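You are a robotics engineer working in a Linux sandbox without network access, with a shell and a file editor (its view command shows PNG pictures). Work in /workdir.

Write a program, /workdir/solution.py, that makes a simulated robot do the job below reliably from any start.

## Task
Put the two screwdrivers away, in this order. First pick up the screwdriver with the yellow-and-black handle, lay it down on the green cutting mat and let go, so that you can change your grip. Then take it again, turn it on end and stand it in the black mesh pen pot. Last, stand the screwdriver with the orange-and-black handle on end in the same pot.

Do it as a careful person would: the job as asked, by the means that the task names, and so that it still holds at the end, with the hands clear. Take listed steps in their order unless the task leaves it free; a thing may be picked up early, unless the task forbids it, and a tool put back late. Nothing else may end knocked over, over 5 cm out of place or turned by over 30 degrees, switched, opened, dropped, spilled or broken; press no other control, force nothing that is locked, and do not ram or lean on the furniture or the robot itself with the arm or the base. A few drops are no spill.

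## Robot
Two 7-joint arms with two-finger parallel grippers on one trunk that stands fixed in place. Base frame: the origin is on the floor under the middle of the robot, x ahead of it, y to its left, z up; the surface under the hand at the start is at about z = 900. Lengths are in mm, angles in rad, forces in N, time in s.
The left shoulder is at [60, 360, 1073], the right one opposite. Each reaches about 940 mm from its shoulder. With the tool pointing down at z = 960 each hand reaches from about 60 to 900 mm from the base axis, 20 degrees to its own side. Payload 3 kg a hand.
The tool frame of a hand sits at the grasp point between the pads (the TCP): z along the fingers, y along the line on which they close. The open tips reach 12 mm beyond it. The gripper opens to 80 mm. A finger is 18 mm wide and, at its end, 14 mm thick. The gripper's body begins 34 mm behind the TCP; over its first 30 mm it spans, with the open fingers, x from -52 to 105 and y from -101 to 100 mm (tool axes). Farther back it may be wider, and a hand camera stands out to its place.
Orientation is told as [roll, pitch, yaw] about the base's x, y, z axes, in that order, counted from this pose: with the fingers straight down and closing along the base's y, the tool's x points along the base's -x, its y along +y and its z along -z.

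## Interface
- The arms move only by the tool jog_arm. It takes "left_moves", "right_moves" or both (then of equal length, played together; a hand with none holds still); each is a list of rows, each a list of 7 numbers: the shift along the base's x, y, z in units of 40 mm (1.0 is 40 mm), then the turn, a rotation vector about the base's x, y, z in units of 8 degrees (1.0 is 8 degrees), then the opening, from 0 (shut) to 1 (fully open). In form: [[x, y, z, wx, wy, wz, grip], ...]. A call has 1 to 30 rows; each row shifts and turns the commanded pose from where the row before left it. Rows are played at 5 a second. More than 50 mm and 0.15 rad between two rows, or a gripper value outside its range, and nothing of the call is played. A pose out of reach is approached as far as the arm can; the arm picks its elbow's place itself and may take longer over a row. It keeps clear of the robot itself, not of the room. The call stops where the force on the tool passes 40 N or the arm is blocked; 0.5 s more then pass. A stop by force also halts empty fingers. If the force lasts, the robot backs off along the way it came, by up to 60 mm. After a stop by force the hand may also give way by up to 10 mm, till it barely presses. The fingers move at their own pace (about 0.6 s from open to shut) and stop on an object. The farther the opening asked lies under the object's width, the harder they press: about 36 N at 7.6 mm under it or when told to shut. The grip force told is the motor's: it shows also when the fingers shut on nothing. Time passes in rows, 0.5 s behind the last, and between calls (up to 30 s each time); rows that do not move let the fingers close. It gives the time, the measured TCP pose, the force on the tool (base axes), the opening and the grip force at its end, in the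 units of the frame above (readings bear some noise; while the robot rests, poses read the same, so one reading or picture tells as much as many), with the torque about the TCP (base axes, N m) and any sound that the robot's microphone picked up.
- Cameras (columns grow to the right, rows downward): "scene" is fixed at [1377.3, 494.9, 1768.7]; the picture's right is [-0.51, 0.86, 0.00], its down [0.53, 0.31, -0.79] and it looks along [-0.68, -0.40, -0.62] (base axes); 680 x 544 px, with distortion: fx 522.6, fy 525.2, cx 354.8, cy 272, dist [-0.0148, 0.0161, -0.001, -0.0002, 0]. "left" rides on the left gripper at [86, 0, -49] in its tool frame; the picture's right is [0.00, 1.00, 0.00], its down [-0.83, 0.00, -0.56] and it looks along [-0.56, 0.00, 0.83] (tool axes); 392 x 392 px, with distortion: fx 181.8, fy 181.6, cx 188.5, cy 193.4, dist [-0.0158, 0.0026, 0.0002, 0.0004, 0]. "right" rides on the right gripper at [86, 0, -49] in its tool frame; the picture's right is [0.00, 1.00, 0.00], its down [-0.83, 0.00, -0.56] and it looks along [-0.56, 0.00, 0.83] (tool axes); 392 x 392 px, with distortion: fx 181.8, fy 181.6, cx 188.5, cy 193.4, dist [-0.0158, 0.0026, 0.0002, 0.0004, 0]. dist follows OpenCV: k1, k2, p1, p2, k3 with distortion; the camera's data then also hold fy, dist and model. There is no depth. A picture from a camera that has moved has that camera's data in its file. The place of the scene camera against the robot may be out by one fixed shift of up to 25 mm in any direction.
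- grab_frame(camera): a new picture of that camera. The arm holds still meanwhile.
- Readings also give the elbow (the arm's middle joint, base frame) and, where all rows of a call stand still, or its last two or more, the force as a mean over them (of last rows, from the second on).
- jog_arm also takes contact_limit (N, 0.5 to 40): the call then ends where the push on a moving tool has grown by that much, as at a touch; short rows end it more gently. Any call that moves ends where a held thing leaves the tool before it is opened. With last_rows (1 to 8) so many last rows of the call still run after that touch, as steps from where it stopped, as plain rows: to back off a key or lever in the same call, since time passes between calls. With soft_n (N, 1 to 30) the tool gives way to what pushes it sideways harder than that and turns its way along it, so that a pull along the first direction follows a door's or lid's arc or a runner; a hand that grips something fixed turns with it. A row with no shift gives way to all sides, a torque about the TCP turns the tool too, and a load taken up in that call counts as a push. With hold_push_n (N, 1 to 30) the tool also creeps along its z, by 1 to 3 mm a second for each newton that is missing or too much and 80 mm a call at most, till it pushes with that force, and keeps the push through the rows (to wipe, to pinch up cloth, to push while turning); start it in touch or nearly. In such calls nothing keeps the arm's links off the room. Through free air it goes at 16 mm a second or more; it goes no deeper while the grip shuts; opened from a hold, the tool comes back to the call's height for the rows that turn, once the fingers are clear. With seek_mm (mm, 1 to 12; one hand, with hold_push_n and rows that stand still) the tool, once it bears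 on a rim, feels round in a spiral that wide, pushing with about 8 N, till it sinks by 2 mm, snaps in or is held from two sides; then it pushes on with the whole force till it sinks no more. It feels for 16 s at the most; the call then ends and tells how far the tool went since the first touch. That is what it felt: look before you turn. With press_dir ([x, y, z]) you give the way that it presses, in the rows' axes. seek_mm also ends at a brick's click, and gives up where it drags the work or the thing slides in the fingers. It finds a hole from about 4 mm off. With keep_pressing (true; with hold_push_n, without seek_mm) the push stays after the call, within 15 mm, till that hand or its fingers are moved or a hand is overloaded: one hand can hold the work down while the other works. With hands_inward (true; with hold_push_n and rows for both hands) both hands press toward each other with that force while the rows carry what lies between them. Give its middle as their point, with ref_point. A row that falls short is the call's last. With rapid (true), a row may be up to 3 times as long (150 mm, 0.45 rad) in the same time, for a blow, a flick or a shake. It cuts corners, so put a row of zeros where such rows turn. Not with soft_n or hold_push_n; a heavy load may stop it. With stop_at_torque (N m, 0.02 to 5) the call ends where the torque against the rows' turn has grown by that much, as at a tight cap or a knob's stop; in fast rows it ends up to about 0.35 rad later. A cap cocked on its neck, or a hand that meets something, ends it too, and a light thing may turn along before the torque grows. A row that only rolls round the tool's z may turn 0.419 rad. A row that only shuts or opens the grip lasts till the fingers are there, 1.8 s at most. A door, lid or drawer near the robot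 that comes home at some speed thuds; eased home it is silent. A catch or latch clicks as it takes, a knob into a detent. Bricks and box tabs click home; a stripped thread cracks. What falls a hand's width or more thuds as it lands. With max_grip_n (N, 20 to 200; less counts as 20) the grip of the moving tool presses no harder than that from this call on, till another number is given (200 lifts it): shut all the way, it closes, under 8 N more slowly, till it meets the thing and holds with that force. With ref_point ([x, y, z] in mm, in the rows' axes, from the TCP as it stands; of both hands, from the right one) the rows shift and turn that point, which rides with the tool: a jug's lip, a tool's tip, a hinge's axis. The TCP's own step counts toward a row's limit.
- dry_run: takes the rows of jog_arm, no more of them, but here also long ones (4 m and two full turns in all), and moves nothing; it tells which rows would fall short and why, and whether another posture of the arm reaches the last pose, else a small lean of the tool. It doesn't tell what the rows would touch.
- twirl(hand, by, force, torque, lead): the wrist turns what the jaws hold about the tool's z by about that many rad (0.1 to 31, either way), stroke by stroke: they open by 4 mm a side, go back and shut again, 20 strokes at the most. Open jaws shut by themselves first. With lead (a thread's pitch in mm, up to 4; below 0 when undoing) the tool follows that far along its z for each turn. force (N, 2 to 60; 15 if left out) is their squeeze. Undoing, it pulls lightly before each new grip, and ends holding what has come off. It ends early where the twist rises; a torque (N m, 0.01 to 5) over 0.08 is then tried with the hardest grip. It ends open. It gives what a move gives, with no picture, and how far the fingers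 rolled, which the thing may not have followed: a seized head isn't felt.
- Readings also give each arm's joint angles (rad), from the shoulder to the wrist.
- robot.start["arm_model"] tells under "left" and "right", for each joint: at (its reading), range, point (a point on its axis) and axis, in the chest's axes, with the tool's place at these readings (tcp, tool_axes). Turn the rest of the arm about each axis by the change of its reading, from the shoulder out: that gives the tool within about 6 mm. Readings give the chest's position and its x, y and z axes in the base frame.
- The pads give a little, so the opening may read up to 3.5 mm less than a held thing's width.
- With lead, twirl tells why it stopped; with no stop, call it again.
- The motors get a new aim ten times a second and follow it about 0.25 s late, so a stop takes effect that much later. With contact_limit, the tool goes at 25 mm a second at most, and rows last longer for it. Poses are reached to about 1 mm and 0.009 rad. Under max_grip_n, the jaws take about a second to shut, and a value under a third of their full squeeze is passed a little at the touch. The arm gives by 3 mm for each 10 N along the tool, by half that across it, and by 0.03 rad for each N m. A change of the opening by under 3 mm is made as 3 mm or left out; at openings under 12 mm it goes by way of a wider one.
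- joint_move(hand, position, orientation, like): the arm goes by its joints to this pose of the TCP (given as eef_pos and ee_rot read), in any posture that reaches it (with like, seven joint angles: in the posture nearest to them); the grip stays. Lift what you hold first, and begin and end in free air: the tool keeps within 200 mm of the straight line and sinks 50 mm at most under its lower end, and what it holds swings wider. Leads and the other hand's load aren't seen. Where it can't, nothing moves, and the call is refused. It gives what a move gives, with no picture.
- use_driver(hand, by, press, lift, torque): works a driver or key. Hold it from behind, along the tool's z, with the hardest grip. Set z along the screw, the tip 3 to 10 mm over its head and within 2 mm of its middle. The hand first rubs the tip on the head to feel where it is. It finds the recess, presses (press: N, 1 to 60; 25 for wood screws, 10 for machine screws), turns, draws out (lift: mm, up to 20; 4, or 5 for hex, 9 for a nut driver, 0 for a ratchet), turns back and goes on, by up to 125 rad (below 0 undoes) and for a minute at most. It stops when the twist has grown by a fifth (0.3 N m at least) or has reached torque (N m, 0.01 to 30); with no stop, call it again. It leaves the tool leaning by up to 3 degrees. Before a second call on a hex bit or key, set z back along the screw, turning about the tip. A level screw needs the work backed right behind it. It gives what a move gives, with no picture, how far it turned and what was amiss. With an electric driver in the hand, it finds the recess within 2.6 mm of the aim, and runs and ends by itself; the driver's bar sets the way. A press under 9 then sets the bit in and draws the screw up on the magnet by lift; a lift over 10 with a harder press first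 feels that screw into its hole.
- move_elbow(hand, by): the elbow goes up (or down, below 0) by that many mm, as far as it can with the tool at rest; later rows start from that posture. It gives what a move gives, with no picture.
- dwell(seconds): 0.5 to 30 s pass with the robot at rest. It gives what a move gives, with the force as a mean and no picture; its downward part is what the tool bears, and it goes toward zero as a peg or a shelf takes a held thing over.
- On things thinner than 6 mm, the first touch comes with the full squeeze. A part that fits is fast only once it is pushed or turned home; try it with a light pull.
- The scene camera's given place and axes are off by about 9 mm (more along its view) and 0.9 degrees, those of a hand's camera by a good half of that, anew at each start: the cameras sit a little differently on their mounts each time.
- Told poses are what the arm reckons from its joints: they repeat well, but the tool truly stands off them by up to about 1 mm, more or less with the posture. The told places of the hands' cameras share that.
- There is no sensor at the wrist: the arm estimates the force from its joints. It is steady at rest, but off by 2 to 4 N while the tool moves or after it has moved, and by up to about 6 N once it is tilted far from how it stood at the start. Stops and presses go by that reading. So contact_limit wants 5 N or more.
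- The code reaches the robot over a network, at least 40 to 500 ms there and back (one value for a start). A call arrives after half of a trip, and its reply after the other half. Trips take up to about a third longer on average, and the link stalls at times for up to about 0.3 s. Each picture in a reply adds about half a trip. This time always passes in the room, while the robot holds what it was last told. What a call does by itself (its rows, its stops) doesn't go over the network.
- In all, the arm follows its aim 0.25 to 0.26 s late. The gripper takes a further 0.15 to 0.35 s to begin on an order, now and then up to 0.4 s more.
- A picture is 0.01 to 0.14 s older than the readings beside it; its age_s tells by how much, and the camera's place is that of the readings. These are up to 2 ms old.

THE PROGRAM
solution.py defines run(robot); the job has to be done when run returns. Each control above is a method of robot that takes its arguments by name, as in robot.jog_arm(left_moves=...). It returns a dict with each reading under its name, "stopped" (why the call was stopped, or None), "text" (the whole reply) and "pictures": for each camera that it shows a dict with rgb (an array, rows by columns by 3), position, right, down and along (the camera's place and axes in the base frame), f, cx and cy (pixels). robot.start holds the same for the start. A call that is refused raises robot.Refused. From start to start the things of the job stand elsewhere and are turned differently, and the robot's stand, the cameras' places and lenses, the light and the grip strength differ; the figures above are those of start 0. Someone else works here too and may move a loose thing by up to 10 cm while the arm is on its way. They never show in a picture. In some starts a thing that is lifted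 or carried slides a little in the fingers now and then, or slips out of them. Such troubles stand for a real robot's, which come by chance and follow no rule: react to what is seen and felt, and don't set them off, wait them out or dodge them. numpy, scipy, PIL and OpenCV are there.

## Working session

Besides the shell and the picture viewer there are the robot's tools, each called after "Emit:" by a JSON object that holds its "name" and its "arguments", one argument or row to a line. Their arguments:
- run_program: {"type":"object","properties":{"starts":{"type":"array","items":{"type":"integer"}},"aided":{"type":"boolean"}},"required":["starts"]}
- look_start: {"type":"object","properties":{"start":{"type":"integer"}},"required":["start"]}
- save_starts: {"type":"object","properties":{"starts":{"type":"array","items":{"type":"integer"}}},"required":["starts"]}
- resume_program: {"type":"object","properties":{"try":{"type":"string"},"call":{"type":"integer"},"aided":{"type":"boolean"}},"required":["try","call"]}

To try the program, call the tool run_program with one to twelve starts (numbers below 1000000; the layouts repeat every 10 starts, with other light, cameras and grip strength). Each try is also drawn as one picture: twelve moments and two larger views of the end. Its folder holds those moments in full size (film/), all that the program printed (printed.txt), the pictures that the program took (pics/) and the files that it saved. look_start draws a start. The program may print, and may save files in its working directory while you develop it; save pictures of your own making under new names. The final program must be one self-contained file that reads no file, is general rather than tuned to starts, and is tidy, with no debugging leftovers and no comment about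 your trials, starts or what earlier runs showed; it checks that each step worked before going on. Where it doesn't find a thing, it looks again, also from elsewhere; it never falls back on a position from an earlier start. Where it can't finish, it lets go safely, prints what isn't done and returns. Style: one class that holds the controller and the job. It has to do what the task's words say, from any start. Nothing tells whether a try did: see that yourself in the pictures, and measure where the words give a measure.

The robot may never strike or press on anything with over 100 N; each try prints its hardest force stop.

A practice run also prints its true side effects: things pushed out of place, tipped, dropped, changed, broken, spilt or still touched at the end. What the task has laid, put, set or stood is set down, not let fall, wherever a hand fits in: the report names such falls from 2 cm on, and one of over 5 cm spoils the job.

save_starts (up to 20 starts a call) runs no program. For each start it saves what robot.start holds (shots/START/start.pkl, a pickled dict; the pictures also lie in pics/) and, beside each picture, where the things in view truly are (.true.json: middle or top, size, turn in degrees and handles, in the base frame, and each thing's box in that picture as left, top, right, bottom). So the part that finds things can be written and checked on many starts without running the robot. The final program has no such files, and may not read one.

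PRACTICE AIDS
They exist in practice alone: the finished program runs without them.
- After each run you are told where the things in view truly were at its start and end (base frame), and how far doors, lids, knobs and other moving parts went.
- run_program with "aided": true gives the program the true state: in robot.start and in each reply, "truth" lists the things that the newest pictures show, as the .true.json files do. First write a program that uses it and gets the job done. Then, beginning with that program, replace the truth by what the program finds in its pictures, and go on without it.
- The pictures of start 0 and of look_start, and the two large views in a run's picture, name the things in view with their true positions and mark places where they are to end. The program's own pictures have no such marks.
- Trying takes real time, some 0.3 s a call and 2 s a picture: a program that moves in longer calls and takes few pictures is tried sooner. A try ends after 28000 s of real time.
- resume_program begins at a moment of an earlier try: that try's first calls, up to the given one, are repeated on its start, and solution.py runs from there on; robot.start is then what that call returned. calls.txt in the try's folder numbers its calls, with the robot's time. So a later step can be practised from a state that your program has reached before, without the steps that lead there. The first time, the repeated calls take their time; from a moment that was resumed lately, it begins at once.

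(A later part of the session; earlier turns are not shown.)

Emit:
{"name": "run_program", "arguments": {
  "starts": [20410,21521,22632,23743,24854,25965,26076,27187,28298,29309]
}}

```text
start 20410: the program ran to its end; ended at 215 s after 126 calls; force stops 0; side effects: none; picture: runs/026_start20410/film.png
truly, at the start (base frame, mm): flat screwdriver middle [475.0, 257.0, 915.0], turned -100.0 degrees; cutting mat middle [848.0, 198.0, 901.0], turned -90.0 degrees; pen pot middle [391.0, -111.0, 949.0], turned 29.0 degrees; cross screwdriver middle [431.0, -395.0, 915.0], turned -82.0 degrees; brass check valve middle [705.0, 250.0, 925.0], turned 96.0 degrees; programmer lid middle [649.0, -400.0, 959.0], turned to -0.0 degrees (shut 0.0, open 105.0); display lens middle [628.0, -38.0, 904.0], turned 145.0 degrees; printed meter cover middle [665.0, 323.0, 928.0], turned 2.0 degrees; white probe lead middle [694.0, 86.0, 905.0]; grey printed turbine body middle [731.0, 42.0, 921.0], turned 97.0 degrees; flash button middle [577.0, -443.0, 943.0], slid to -0.0 (shut 0.0, open 2.0); board programmer middle [635.0, -400.0, 927.0], turned -90.0 degrees; circuit board middle [721.0, -25.0, 906.0], turned 0.0 degrees; four-pin plug middle [767.0, -99.0, 905.0], turned 20.0 degrees; flow meter middle [788.0, 216.0, 932.0], turned 62.0 degrees; brass union nut middle [725.0, 368.0, 926.0], turned to -0.0 degrees (shut 0.0, open 360.0)
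truly, at the end (base frame, mm): flat screwdriver middle [383.0, -93.0, 1010.0], turned 56.0 degrees; cutting mat middle [848.0, 198.0, 901.0], turned -90.0 degrees; pen pot middle [391.0, -111.0, 949.0], turned 29.0 degrees; cross screwdriver middle [403.0, -126.0, 1005.0], turned -64.0 degrees; hand pump plunger middle [666.0, -560.0, 1022.0], slid to -0.0 (shut 0.0, open 35.0); red vent tap middle [622.0, -642.0, 953.0], turned to 90.0 degrees (shut 0.0, open 90.0); programmer lid middle [649.0, -400.0, 959.0], turned to -0.0 degrees (shut 0.0, open 105.0); air proof tester middle [630.0, -600.0, 942.0], turned -90.0 degrees; brass port plug middle [666.0, -634.0, 960.0], turned -90.0 degrees; board programmer middle [635.0, -400.0, 927.0], turned -90.0 degrees
truly, parts that move: programmer lid turns from 0 (shut) to 105 (open) degrees: -0 at the start, -0 to -0 on the way, -0 at the end; flash button slides from 0 (shut) to 2 (open) mm: -0 at the start, -0 to -0 on the way, -0 at the end; brass union nut turns from 0 (shut) to 360 (open) degrees: -0 at the start, -0 to -0 on the way, -0 at the end; hand pump plunger slides from 0 (shut) to 35 (open) mm: -0 at the start, -0 to -0 on the way, -0 at the end; red vent tap turns from 0 (shut) to 90 (open) degrees: 90 at the start, 90 to 90 on the way, 90 at the end; logger rocker switch turns from -11 (shut) to 11 (open) degrees: -11 at the start, -11 to -11 on the way, -11 at the end; spacers drawer slides from 0 (shut) to 105 (open) mm: 0 at the start, 0 to 0 on the way, 0 at the end; spare drawer slides from 0 (shut) to 105 (open) mm: 0 at the start, 0 to 0 on the way, 0 at the end
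Both screwdrivers stand in the pot.

start 21521: the program ran to its end; ended at 226 s after 157 calls; force stops 0; side effects: none; picture: runs/026_start21521/film.png
truly, at the start (base frame, mm): flat screwdriver middle [513.0, 292.0, 915.0], turned 87.0 degrees; cutting mat middle [898.0, 148.0, 901.0], turned -90.0 degrees; pen pot middle [365.0, 93.0, 949.0], turned -14.0 degrees; cross screwdriver middle [452.0, -112.0, 915.0], turned 100.0 degrees; display lens middle [678.0, -88.0, 904.0], turned 145.0 degrees; printed meter cover middle [715.0, 273.0, 928.0], turned 2.0 degrees; brass check valve middle [755.0, 200.0, 925.0], turned 96.0 degrees; circuit board middle [771.0, -75.0, 906.0], turned 0.0 degrees; brass union nut middle [775.0, 318.0, 926.0], turned to -0.0 degrees (shut 0.0, open 360.0); four-pin plug middle [817.0, -149.0, 905.0], turned 20.0 degrees; programmer lid middle [699.0, -450.0, 959.0], turned to -0.0 degrees (shut 0.0, open 105.0); grey printed turbine body middle [781.0, -8.0, 921.0], turned 97.0 degrees
truly, at the end (base frame, mm): flat screwdriver middle [357.0, 111.0, 1010.0], turned 56.0 degrees; cutting mat middle [898.0, 148.0, 901.0], turned -90.0 degrees; pen pot middle [365.0, 93.0, 949.0], turned -14.0 degrees; cross screwdriver middle [374.0, 76.0, 1005.0], turned -64.0 degrees; hand pump plunger middle [716.0, -610.0, 1022.0], slid to -0.0 (shut 0.0, open 35.0); programmer lid middle [699.0, -450.0, 959.0], turned to -0.0 degrees (shut 0.0, open 105.0)
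truly, parts that move: brass union nut turns from 0 (shut) to 360 (open) degrees: -0 at the start, -0 to -0 on the way, -0 at the end; programmer lid turns from 0 (shut) to 105 (open) degrees: -0 at the start, -0 to -0 on the way, -0 at the end; flash button slides from 0 (shut) to 2 (open) mm: -0 at the start, -0 to -0 on the way, -0 at the end; hand pump plunger slides from 0 (shut) to 35 (open) mm: -0 at the start, -0 to -0 on the way, -0 at the end; logger rocker switch turns from -11 (shut) to 11 (open) degrees: -11 at the start, -11 to -11 on the way, -11 at the end; spacers drawer slides from 0 (shut) to 105 (open) mm: 0 at the start, 0 to 0 on the way, 0 at the end; spare drawer slides from 0 (shut) to 105 (open) mm: 0 at the start, 0 to 0 on the way, 0 at the end; back nuts drawer slides from 0 (shut) to 105 (open) mm: 0 at the start, 0 to 0 on the way, 0 at the end
Both screwdrivers stand in the pot.

start 22632: the program ran to its end; ended at 293 s after 161 calls; force stops 0; side effects: none; picture: runs/026_start22632/film.png
truly, at the start (base frame, mm): flat screwdriver middle [400.0, 239.0, 915.0], turned 3.0 degrees; cutting mat middle [848.0, 298.0, 901.0], turned -90.0 degrees; pen pot middle [448.0, 80.0, 949.0], turned 42.0 degrees; cross screwdriver middle [286.0, -266.0, 915.0], turned 98.0 degrees; programmer lid middle [649.0, -300.0, 959.0], turned to -0.0 degrees (shut 0.0, open 105.0); flash button middle [577.0, -343.0, 943.0], slid to -0.0 (shut 0.0, open 2.0); printed meter cover middle [665.0, 423.0, 928.0], turned 2.0 degrees; brass check valve middle [705.0, 350.0, 925.0], turned 96.0 degrees; board programmer middle [635.0, -300.0, 927.0], turned -90.0 degrees; brass union nut middle [725.0, 468.0, 926.0], turned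 to -0.0 degrees (shut 0.0, open 360.0); hand pump plunger middle [666.0, -460.0, 1022.0], slid to -0.0 (shut 0.0, open 35.0); flow meter middle [788.0, 316.0, 932.0], turned 62.0 degrees; display lens middle [628.0, 62.0, 904.0], turned 145.0 degrees; white printed meter body middle [793.0, 394.0, 921.0], turned 44.0 degrees; white probe lead middle [694.0, 186.0, 905.0]
truly, at the end (base frame, mm): flat screwdriver middle [442.0, 96.0, 1010.0], turned 63.0 degrees; cutting mat middle [848.0, 298.0, 901.0], turned -90.0 degrees; pen pot middle [448.0, 80.0, 949.0], turned 42.0 degrees; cross screwdriver middle [461.0, 59.0, 1006.0], turned -60.0 degrees; hand pump plunger middle [666.0, -460.0, 1022.0], slid to -0.0 (shut 0.0, open 35.0); red vent tap middle [622.0, -542.0, 953.0], turned to 90.0 degrees (shut 0.0, open 90.0); flash button middle [577.0, -343.0, 943.0], slid to -0.0 (shut 0.0, open 2.0); brass port plug middle [666.0, -534.0, 960.0], turned -90.0 degrees; air proof tester middle [630.0, -500.0, 942.0], turned -90.0 degrees; printed meter cover middle [665.0, 423.0, 928.0], turned 2.0 degrees; programmer lid middle [649.0, -300.0, 959.0], turned to -0.0 degrees (shut 0.0, open 105.0)
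truly, parts that move: programmer lid turns from 0 (shut) to 105 (open) degrees: -0 at the start, -0 to -0 on the way, -0 at the end; flash button slides from 0 (shut) to 2 (open) mm: -0 at the start, -0 to -0 on the way, -0 at the end; brass union nut turns from 0 (shut) to 360 (open) degrees: -0 at the start, -0 to -0 on the way, -0 at the end; hand pump plunger slides from 0 (shut) to 35 (open) mm: -0 at the start, -0 to -0 on the way, -0 at the end; red vent tap turns from 0 (shut) to 90 (open) degrees: 90 at the start, 90 to 90 on the way, 90 at the end; logger rocker switch turns from -11 (shut) to 11 (open) degrees: -11 at the start, -11 to -11 on the way, -11 at the end; back nuts drawer slides from 0 (shut) to 105 (open) mm: 0 at the start, 0 to 0 on the way, 0 at the end; spacers drawer slides from 0 (shut) to 105 (open) mm: 0 at the start, 0 to 0 on the way, 0 at the end
Setback: the yellow screwdriver slipped out of the fingers.
Setback: the yellow screwdriver slipped out of the fingers.
Both screwdrivers stand in the pot.

start 23743: the program ran to its end; ended at 207 s after 147 calls; force stops 0; side effects: none; picture: runs/026_start23743/film.png
truly, at the start (base frame, mm): flat screwdriver middle [379.0, 337.0, 915.0], turned -113.0 degrees; cutting mat middle [848.0, 248.0, 901.0], turned -90.0 degrees; pen pot middle [472.0, 27.0, 949.0], turned 5.0 degrees; cross screwdriver middle [454.0, -306.0, 915.0], turned -121.0 degrees; programmer lid middle [649.0, -350.0, 959.0], turned to -0.0 degrees (shut 0.0, open 105.0); flash button middle [577.0, -393.0, 943.0], slid to -0.0 (shut 0.0, open 2.0); board programmer middle [635.0, -350.0, 927.0], turned -90.0 degrees; display lens middle [628.0, 12.0, 904.0], turned 145.0 degrees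; printed meter cover middle [665.0, 373.0, 928.0], turned 2.0 degrees; brass check valve middle [705.0, 300.0, 925.0], turned 96.0 degrees; four-pin plug middle [767.0, -49.0, 905.0], turned 20.0 degrees; circuit board middle [721.0, 25.0, 906.0], turned 0.0 degrees; brass union nut middle [725.0, 418.0, 926.0], turned to -0.0 degrees (shut 0.0, open 360.0); hand pump plunger middle [666.0, -510.0, 1022.0], slid to -0.0 (shut 0.0, open 35.0); flow meter middle [788.0, 266.0, 932.0], turned 62.0 degrees; white pressure sensor middle [803.0, 1.0, 922.0], turned 0.0 degrees
truly, at the end (base frame, mm): flat screwdriver middle [463.0, 45.0, 1010.0], turned 56.0 degrees; cutting mat middle [848.0, 248.0, 901.0], turned -90.0 degrees; pen pot middle [472.0, 27.0, 949.0], turned 4.0 degrees; cross screwdriver middle [481.0, 10.0, 1005.0], turned -58.0 degrees; hand pump plunger middle [666.0, -510.0, 1022.0], slid to -0.0 (shut 0.0, open 35.0); flash button middle [577.0, -393.0, 943.0], slid to -0.0 (shut 0.0, open 2.0); red vent tap middle [622.0, -592.0, 953.0], turned to 90.0 degrees (shut 0.0, open 90.0); brass port plug middle [666.0, -584.0, 960.0], turned -90.0 degrees; air proof tester middle [630.0, -550.0, 942.0], turned -90.0 degrees; programmer lid middle [649.0, -350.0, 959.0], turned to -0.0 degrees (shut 0.0, open 105.0); board programmer middle [635.0, -350.0, 927.0], turned -90.0 degrees; printed meter cover middle [665.0, 373.0, 928.0], turned 2.0 degrees
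truly, parts that move: programmer lid turns from 0 (shut) to 105 (open) degrees: -0 at the start, -0 to -0 on the way, -0 at the end; flash button slides from 0 (shut) to 2 (open) mm: -0 at the start, -0 to -0 on the way, -0 at the end; brass union nut turns from 0 (shut) to 360 (open) degrees: -0 at the start, -0 to -0 on the way, -0 at the end; hand pump plunger slides from 0 (shut) to 35 (open) mm: -0 at the start, -0 to -0 on the way, -0 at the end; red vent tap turns from 0 (shut) to 90 (open) degrees: 90 at the start, 90 to 90 on the way, 90 at the end; logger rocker switch turns from -11 (shut) to 11 (open) degrees: -11 at the start, -11 to -11 on the way, -11 at the end; ribbed union nut turns from 0 (shut) to 360 (open) degrees: 0 at the start, 0 to 0 on the way, 0 at the end; meter power button slides from 0 (shut) to 1 (open) mm: -0 at the start, -0 to -0 on the way, -0 at the end
Setback: the yellow screwdriver slipped out of the fingers.
Both screwdrivers stand in the pot.

start 24854: the program ran to its end; ended at 285 s after 142 calls; force stops 0; side effects: none; picture: runs/026_start24854/film.png
truly, at the start (base frame, mm): flat screwdriver middle [433.0, 226.0, 915.0], turned 83.0 degrees; cutting mat middle [798.0, 198.0, 901.0], turned -90.0 degrees; pen pot middle [355.0, -115.0, 949.0], turned 101.0 degrees; cross screwdriver middle [403.0, -346.0, 915.0], turned 65.0 degrees; printed meter cover middle [615.0, 323.0, 928.0], turned 2.0 degrees; brass check valve middle [655.0, 250.0, 925.0], turned 96.0 degrees; brass union nut middle [675.0, 368.0, 926.0], turned to -0.0 degrees (shut 0.0, open 360.0); flow meter middle [738.0, 216.0, 932.0], turned 62.0 degrees; white printed meter body middle [743.0, 294.0, 921.0], turned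 44.0 degrees; flanged brass meter body middle [727.0, 368.0, 921.0], turned 45.0 degrees; white probe lead middle [644.0, 86.0, 905.0]; grey printed turbine body middle [681.0, 42.0, 921.0], turned 97.0 degrees; logger rocker switch middle [750.0, 434.0, 930.0], turned to -11.0 degrees (shut -11.0, open 11.0); grey sensor manifold middle [789.0, 127.0, 918.0], turned -2.0 degrees; brass pressure sensor middle [770.0, 102.0, 915.0], turned -2.0 degrees; pressure logger middle [721.0, 514.0, 937.0], turned -80.0 degrees
truly, at the end (base frame, mm): flat screwdriver middle [347.0, -98.0, 1010.0], turned 56.0 degrees; cutting mat middle [798.0, 198.0, 901.0], turned -90.0 degrees; pen pot middle [355.0, -115.0, 949.0], turned 101.0 degrees; cross screwdriver middle [365.0, -132.0, 1005.0], turned -64.0 degrees; hand pump plunger middle [616.0, -560.0, 1022.0], slid to -0.0 (shut 0.0, open 35.0); flash button middle [527.0, -443.0, 943.0], slid to -0.0 (shut 0.0, open 2.0); programmer lid middle [599.0, -400.0, 959.0], turned to -0.0 degrees (shut 0.0, open 105.0); red vent tap middle [572.0, -642.0, 953.0], turned to 90.0 degrees (shut 0.0, open 90.0); brass port plug middle [616.0, -634.0, 960.0], turned -90.0 degrees; air proof tester middle [580.0, -600.0, 942.0], turned -90.0 degrees; board programmer middle [585.0, -400.0, 927.0], turned -90.0 degrees; printed meter cover middle [615.0, 323.0, 928.0], turned 2.0 degrees
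truly, parts that move: brass union nut turns from 0 (shut) to 360 (open) degrees: -0 at the start, -0 to -0 on the way, -0 at the end; logger rocker switch turns from -11 (shut) to 11 (open) degrees: -11 at the start, -11 to -11 on the way, -11 at the end; hand pump plunger slides from 0 (shut) to 35 (open) mm: -0 at the start, -0 to -0 on the way, -0 at the end; flash button slides from 0 (shut) to 2 (open) mm: -0 at the start, -0 to -0 on the way, -0 at the end; programmer lid turns from 0 (shut) to 105 (open) degrees: -0 at the start, -0 to -0 on the way, -0 at the end; red vent tap turns from 0 (shut) to 90 (open) degrees: 90 at the start, 90 to 90 on the way, 90 at the end
Both screwdrivers stand in the pot.

start 25965: the program ran to its end; ended at 304 s after 190 calls; force stops 0; side effects: none; picture: runs/026_start25965/film.png
truly, at the start (base frame, mm): flat screwdriver middle [333.0, 316.0, 915.0], turned -65.0 degrees; cutting mat middle [848.0, 198.0, 901.0], turned -90.0 degrees; pen pot middle [475.0, -101.0, 949.0], turned -113.0 degrees; cross screwdriver middle [355.0, -312.0, 915.0], turned 109.0 degrees; printed meter cover middle [665.0, 323.0, 928.0], turned 2.0 degrees; display lens middle [628.0, -38.0, 904.0], turned 145.0 degrees; brass check valve middle [705.0, 250.0, 925.0], turned 96.0 degrees; programmer lid middle [649.0, -400.0, 959.0], turned to -0.0 degrees (shut 0.0, open 105.0); four-pin plug middle [767.0, -99.0, 905.0], turned 20.0 degrees; circuit board middle [721.0, -25.0, 906.0], turned 0.0 degrees; brass union nut middle [725.0, 368.0, 926.0], turned to -0.0 degrees (shut 0.0, open 360.0); board programmer middle [635.0, -400.0, 927.0], turned -90.0 degrees; white pressure sensor middle [803.0,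 -49.0, 922.0], turned 0.0 degrees; grey printed turbine body middle [731.0, 42.0, 921.0], turned 97.0 degrees; four-core sensor lead middle [818.0, -95.0, 908.0]; flash button middle [577.0, -443.0, 943.0], slid to -0.0 (shut 0.0, open 2.0)
truly, at the end (base frame, mm): flat screwdriver middle [460.0, -81.0, 1010.0], turned 113.0 degrees; cutting mat middle [848.0, 198.0, 901.0], turned -90.0 degrees; pen pot middle [475.0, -101.0, 949.0], turned -113.0 degrees; cross screwdriver middle [489.0, -118.0, 1006.0], turned -61.0 degrees; flash button middle [577.0, -443.0, 943.0], slid to -0.0 (shut 0.0, open 2.0); hand pump plunger middle [666.0, -560.0, 1022.0], slid to -0.0 (shut 0.0, open 35.0); red vent tap middle [622.0, -642.0, 953.0], turned to 90.0 degrees (shut 0.0, open 90.0); programmer lid middle [649.0, -400.0, 959.0], turned to -0.0 degrees (shut 0.0, open 105.0); air proof tester middle [630.0, -600.0, 942.0], turned -90.0 degrees; brass port plug middle [666.0, -634.0, 960.0], turned -90.0 degrees; board programmer middle [635.0, -400.0, 927.0], turned -90.0 degrees
truly, parts that move: programmer lid turns from 0 (shut) to 105 (open) degrees: -0 at the start, -0 to -0 on the way, -0 at the end; brass union nut turns from 0 (shut) to 360 (open) degrees: -0 at the start, -0 to -0 on the way, -0 at the end; flash button slides from 0 (shut) to 2 (open) mm: -0 at the start, -0 to -0 on the way, -0 at the end; hand pump plunger slides from 0 (shut) to 35 (open) mm: -0 at the start, -0 to -0 on the way, -0 at the end; red vent tap turns from 0 (shut) to 90 (open) degrees: 90 at the start, 90 to 90 on the way, 90 at the end; logger rocker switch turns from -11 (shut) to 11 (open) degrees: -11 at the start, -11 to -11 on the way, -11 at the end; green power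 button slides from 0 (shut) to 2 (open) mm: -0 at the start, -0 to -0 on the way, -0 at the end
Setback: the yellow screwdriver slipped out of the fingers.
Setback: the yellow screwdriver slipped out of the fingers.
Setback: the yellow screwdriver slipped out of the fingers.
Both screwdrivers stand in the pot.

start 26076: the program ran to its end; ended at 393 s after 234 calls; force stops 0; side effects: none; picture: runs/026_start26076/film.png
truly, at the start (base frame, mm): flat screwdriver middle [531.0, 289.0, 915.0], turned -80.0 degrees; cutting mat middle [948.0, 198.0, 901.0], turned -90.0 degrees; pen pot middle [438.0, -86.0, 949.0], turned -29.0 degrees; cross screwdriver middle [432.0, -343.0, 915.0], turned -35.0 degrees; printed meter cover middle [765.0, 323.0, 928.0], turned 2.0 degrees; brass check valve middle [805.0, 250.0, 925.0], turned 96.0 degrees
truly, at the end (base frame, mm): flat screwdriver middle [429.0, -68.0, 1010.0], turned 70.0 degrees; cutting mat middle [948.0, 198.0, 901.0], turned -90.0 degrees; pen pot middle [438.0, -86.0, 949.0], turned -29.0 degrees; cross screwdriver middle [451.0, -99.0, 1005.0], turned -1.0 degrees; flash button middle [677.0, -443.0, 943.0], slid to -0.0 (shut 0.0, open 2.0)
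truly, parts that move: flash button slides from 0 (shut) to 2 (open) mm: -0 at the start, -0 to -0 on the way, -0 at the end; brass union nut turns from 0 (shut) to 360 (open) degrees: -0 at the start, -0 to -0 on the way, -0 at the end; programmer lid turns from 0 (shut) to 105 (open) degrees: -0 at the start, -0 to -0 on the way, -0 at the end; hand pump plunger slides from 0 (shut) to 35 (open) mm: -0 at the start, -0 to -0 on the way, -0 at the end; logger rocker switch turns from -11 (shut) to 11 (open) degrees: -11 at the start, -11 to -11 on the way, -11 at the end; spacers drawer slides from 0 (shut) to 105 (open) mm: 0 at the start, 0 to 0 on the way, 0 at the end; spare drawer slides from 0 (shut) to 105 (open) mm: 0 at the start, 0 to 0 on the way, 0 at the end; back nuts drawer slides from 0 (shut) to 105 (open) mm: 0 at the start, 0 to 0 on the way, 0 at the end
Setback: the yellow screwdriver slipped out of the fingers.
Setback: the orange screwdriver slipped out of the fingers.
Setback: the orange screwdriver slipped out of the fingers.
Both screwdrivers stand in the pot.

start 27187: the program ran to its end; ended at 188 s after 115 calls; force stops 0; side effects: none; picture: runs/026_start27187/film.png
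truly, at the start (base frame, mm): flat screwdriver middle [314.0, 171.0, 915.0], turned 58.0 degrees; cutting mat middle [848.0, 248.0, 901.0], turned -90.0 degrees; pen pot middle [424.0, -36.0, 949.0], turned -122.0 degrees; cross screwdriver middle [423.0, -399.0, 915.0], turned -168.0 degrees; flash button middle [577.0, -393.0, 943.0], slid to -0.0 (shut 0.0, open 2.0); programmer lid middle [649.0, -350.0, 959.0], turned to -0.0 degrees (shut 0.0, open 105.0); board programmer middle [635.0, -350.0, 927.0], turned -90.0 degrees; hand pump plunger middle [666.0, -510.0, 1022.0], slid to -0.0 (shut 0.0, open 35.0)
truly, at the end (base frame, mm): flat screwdriver middle [411.0, -16.0, 1010.0], turned 105.0 degrees; cutting mat middle [848.0, 248.0, 901.0], turned -90.0 degrees; pen pot middle [424.0, -36.0, 949.0], turned -122.0 degrees; cross screwdriver middle [437.0, -50.0, 1005.0], turned -58.0 degrees; hand pump plunger middle [666.0, -510.0, 1022.0], slid to -0.0 (shut 0.0, open 35.0); flash button middle [577.0, -393.0, 943.0], slid to -0.0 (shut 0.0, open 2.0); red vent tap middle [622.0, -592.0, 953.0], turned to 90.0 degrees (shut 0.0, open 90.0); brass port plug middle [666.0, -584.0, 960.0], turned -90.0 degrees; air proof tester middle [630.0, -550.0, 942.0], turned -90.0 degrees; programmer lid middle [649.0, -350.0, 959.0], turned to -0.0 degrees (shut 0.0, open 105.0); board programmer middle [635.0, -350.0, 927.0], turned -90.0 degrees; printed meter cover middle [665.0, 373.0, 928.0], turned 2.0 degrees
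truly, parts that move: flash button slides from 0 (shut) to 2 (open) mm: -0 at the start, -0 to -0 on the way, -0 at the end; programmer lid turns from 0 (shut) to 105 (open) degrees: -0 at the start, -0 to -0 on the way, -0 at the end; hand pump plunger slides from 0 (shut) to 35 (open) mm: -0 at the start, -0 to -0 on the way, -0 at the end; red vent tap turns from 0 (shut) to 90 (open) degrees: 90 at the start, 90 to 90 on the way, 90 at the end; brass union nut turns from 0 (shut) to 360 (open) degrees: -0 at the start, -0 to -0 on the way, -0 at the end; logger rocker switch turns from -11 (shut) to 11 (open) degrees: -11 at the start, -11 to -11 on the way, -11 at the end
Both screwdrivers stand in the pot.

start 28298: the program ran to its end; ended at 242 s after 127 calls; force stops 0; side effects: none; picture: runs/026_start28298/film.png
truly, at the start (base frame, mm): flat screwdriver middle [302.0, 202.0, 915.0], turned 96.0 degrees; cutting mat middle [848.0, 148.0, 901.0], turned -90.0 degrees; pen pot middle [371.0, -73.0, 949.0], turned -94.0 degrees; cross screwdriver middle [403.0, -234.0, 915.0], turned 0.0 degrees; display lens middle [628.0, -88.0, 904.0], turned 145.0 degrees; printed meter cover middle [665.0, 273.0, 928.0], turned 2.0 degrees; circuit board middle [721.0, -75.0, 906.0], turned 0.0 degrees; four-pin plug middle [767.0, -149.0, 905.0], turned 20.0 degrees; brass check valve middle [705.0, 200.0, 925.0], turned 96.0 degrees; programmer lid middle [649.0, -450.0, 959.0], turned to -0.0 degrees (shut 0.0, open 105.0); grey printed turbine body middle [731.0, -8.0, 921.0], turned 97.0 degrees; white pressure sensor middle [803.0, -99.0, 922.0], turned 0.0 degrees; brass union nut middle [725.0, 318.0, 926.0], turned to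 -0.0 degrees (shut 0.0, open 360.0); white probe lead middle [694.0, 36.0, 905.0]; board programmer middle [635.0, -450.0, 927.0], turned -90.0 degrees; flash button middle [577.0, -493.0, 943.0], slid to -0.0 (shut 0.0, open 2.0)
truly, at the end (base frame, mm): flat screwdriver middle [362.0, -57.0, 1010.0], turned 62.0 degrees; cutting mat middle [848.0, 148.0, 901.0], turned -90.0 degrees; pen pot middle [371.0, -73.0, 949.0], turned -94.0 degrees; cross screwdriver middle [383.0, -89.0, 1005.0], turned -64.0 degrees; flash button middle [577.0, -493.0, 943.0], slid to -0.0 (shut 0.0, open 2.0); hand pump plunger middle [666.0, -610.0, 1022.0], slid to -0.0 (shut 0.0, open 35.0); programmer lid middle [649.0, -450.0, 959.0], turned to -0.0 degrees (shut 0.0, open 105.0); board programmer middle [635.0, -450.0, 927.0], turned -90.0 degrees; red vent tap middle [622.0, -692.0, 953.0], turned to 90.0 degrees (shut 0.0, open 90.0); air proof tester middle [630.0, -650.0, 942.0], turned -90.0 degrees; failed resin print middle [577.0, 714.0, 917.0], turned -65.0 degrees; brass port plug middle [666.0, -684.0, 960.0], turned -90.0 degrees
truly, parts that move: programmer lid turns from 0 (shut) to 105 (open) degrees: -0 at the start, -0 to -0 on the way, -0 at the end; brass union nut turns from 0 (shut) to 360 (open) degrees: -0 at the start, -0 to -0 on the way, -0 at the end; flash button slides from 0 (shut) to 2 (open) mm: -0 at the start, -0 to -0 on the way, -0 at the end; hand pump plunger slides from 0 (shut) to 35 (open) mm: -0 at the start, -0 to -0 on the way, -0 at the end; red vent tap turns from 0 (shut) to 90 (open) degrees: 90 at the start, 90 to 90 on the way, 90 at the end; logger rocker switch turns from -11 (shut) to 11 (open) degrees: -11 at the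 start, -11 to -11 on the way, -11 at the end; meter power button slides from 0 (shut) to 1 (open) mm: -0 at the start, -0 to -0 on the way, -0 at the end; green power button slides from 0 (shut) to 2 (open) mm: -0 at the start, -0 to -0 on the way, -0 at the end
Both screwdrivers stand in the pot.

start 29309: the program ran to its end; ended at 240 s after 148 calls; force stops 0; side effects: none; picture: runs/026_start29309/film.png
truly, at the start (base frame, mm): flat screwdriver middle [437.0, 129.0, 915.0], turned -77.0 degrees; cutting mat middle [848.0, 198.0, 901.0], turned -90.0 degrees; pen pot middle [468.0, -93.0, 949.0], turned -87.0 degrees; cross screwdriver middle [419.0, -328.0, 915.0], turned 168.0 degrees; programmer lid middle [649.0, -400.0, 959.0], turned to -0.0 degrees (shut 0.0, open 105.0); flash button middle [577.0, -443.0, 943.0], slid to -0.0 (shut 0.0, open 2.0); board programmer middle [635.0, -400.0, 927.0], turned -90.0 degrees; hand pump plunger middle [666.0, -560.0, 1022.0], slid to -0.0 (shut 0.0, open 35.0); circuit board middle [794.0, -421.0, 905.0], turned -91.0 degrees; brass check valve middle [705.0, 250.0, 925.0], turned 96.0 degrees; white probe lead middle [694.0, 86.0, 905.0]; printed meter cover middle [665.0, 323.0, 928.0], turned 2.0 degrees; four-pin plug middle [767.0, -99.0, 905.0], turned 20.0 degrees; display lens middle [628.0, -38.0, 904.0], turned 145.0 degrees; grey printed turbine body middle [731.0, 42.0, 921.0], turned 97.0 degrees; air proof tester middle [630.0, -600.0, 942.0], turned -90.0 degrees
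truly, at the end (base frame, mm): flat screwdriver middle [449.0, -76.0, 1010.0], turned 142.0 degrees; cutting mat middle [848.0, 198.0, 901.0], turned -90.0 degrees; pen pot middle [468.0, -93.0, 949.0], turned -87.0 degrees; cross screwdriver middle [480.0, -112.0, 1005.0], turned -60.0 degrees; hand pump plunger middle [666.0, -560.0, 1022.0], slid to -0.0 (shut 0.0, open 35.0); red vent tap middle [622.0, -642.0, 953.0], turned to 90.0 degrees (shut 0.0, open 90.0); programmer lid middle [649.0, -400.0, 959.0], turned to -0.0 degrees (shut 0.0, open 105.0); air proof tester middle [630.0, -600.0, 942.0], turned -90.0 degrees; brass port plug middle [666.0, -634.0, 960.0], turned -90.0 degrees; board programmer middle [635.0, -400.0, 927.0], turned -90.0 degrees
truly, parts that move: programmer lid turns from 0 (shut) to 105 (open) degrees: -0 at the start, -0 to -0 on the way, -0 at the end; flash button slides from 0 (shut) to 2 (open) mm: -0 at the start, -0 to -0 on the way, -0 at the end; hand pump plunger slides from 0 (shut) to 35 (open) mm: -0 at the start, -0 to -0 on the way, -0 at the end; red vent tap turns from 0 (shut) to 90 (open) degrees: 90 at the start, 90 to 90 on the way, 90 at the end; brass union nut turns from 0 (shut) to 360 (open) degrees: -0 at the start, -0 to -0 on the way, -0 at the end; logger rocker switch turns from -11 (shut) to 11 (open) degrees: -11 at the start, -11 to -11 on the way, -11 at the end
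Both screwdrivers stand in the pot.
```

```bash
cd /workdir && python3 chk_mat.py 'runs/022_*' | awk '{print $1,$NF}' | tr '\n' ';'; echo; python3 chk_mat.py 'runs/015_*' | awk '{print $1,$NF}' | tr '\n' ';'; echo; python3 chk_mat.py 'runs/026_*' | awk '{print $1,$NF}' | tr '\n' ';'; echo; grep -c slipped runs/026_*/printed.txt | sed 's/.*start//; s/.printed.txt//' | tr '\n' ' '; cmp solution.py runs/026_start29309/solution.py && echo same; python3 -c "
from PIL import Image
im=Image.open('view/mat.png'); im.resize((im.width*2//3,im.height*2//3)).save('view/mat.png')"
```

```text
5010 34;6121 32;7232 29;8343 26;9454 38;10565 27;11676 29;12787 33;13898 33;14909 17;
210 37;321 39;432 26;543 32;654 28;765 39;876 24;987 12;1098 21;1209 19;
20410 36;21521 35;22632 40;23743 16;24854 34;25965 32;26076 32;27187 35;28298 35;29309 32;
20410:0 21521:0 22632:2 23743:1 24854:0 25965:3 26076:3 27187:0 28298:0 29309:0 same
```

View /workdir/view/mat.png

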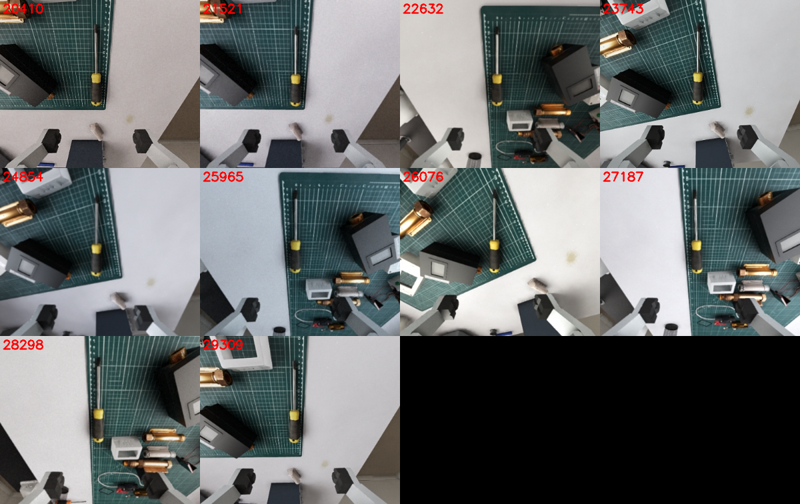

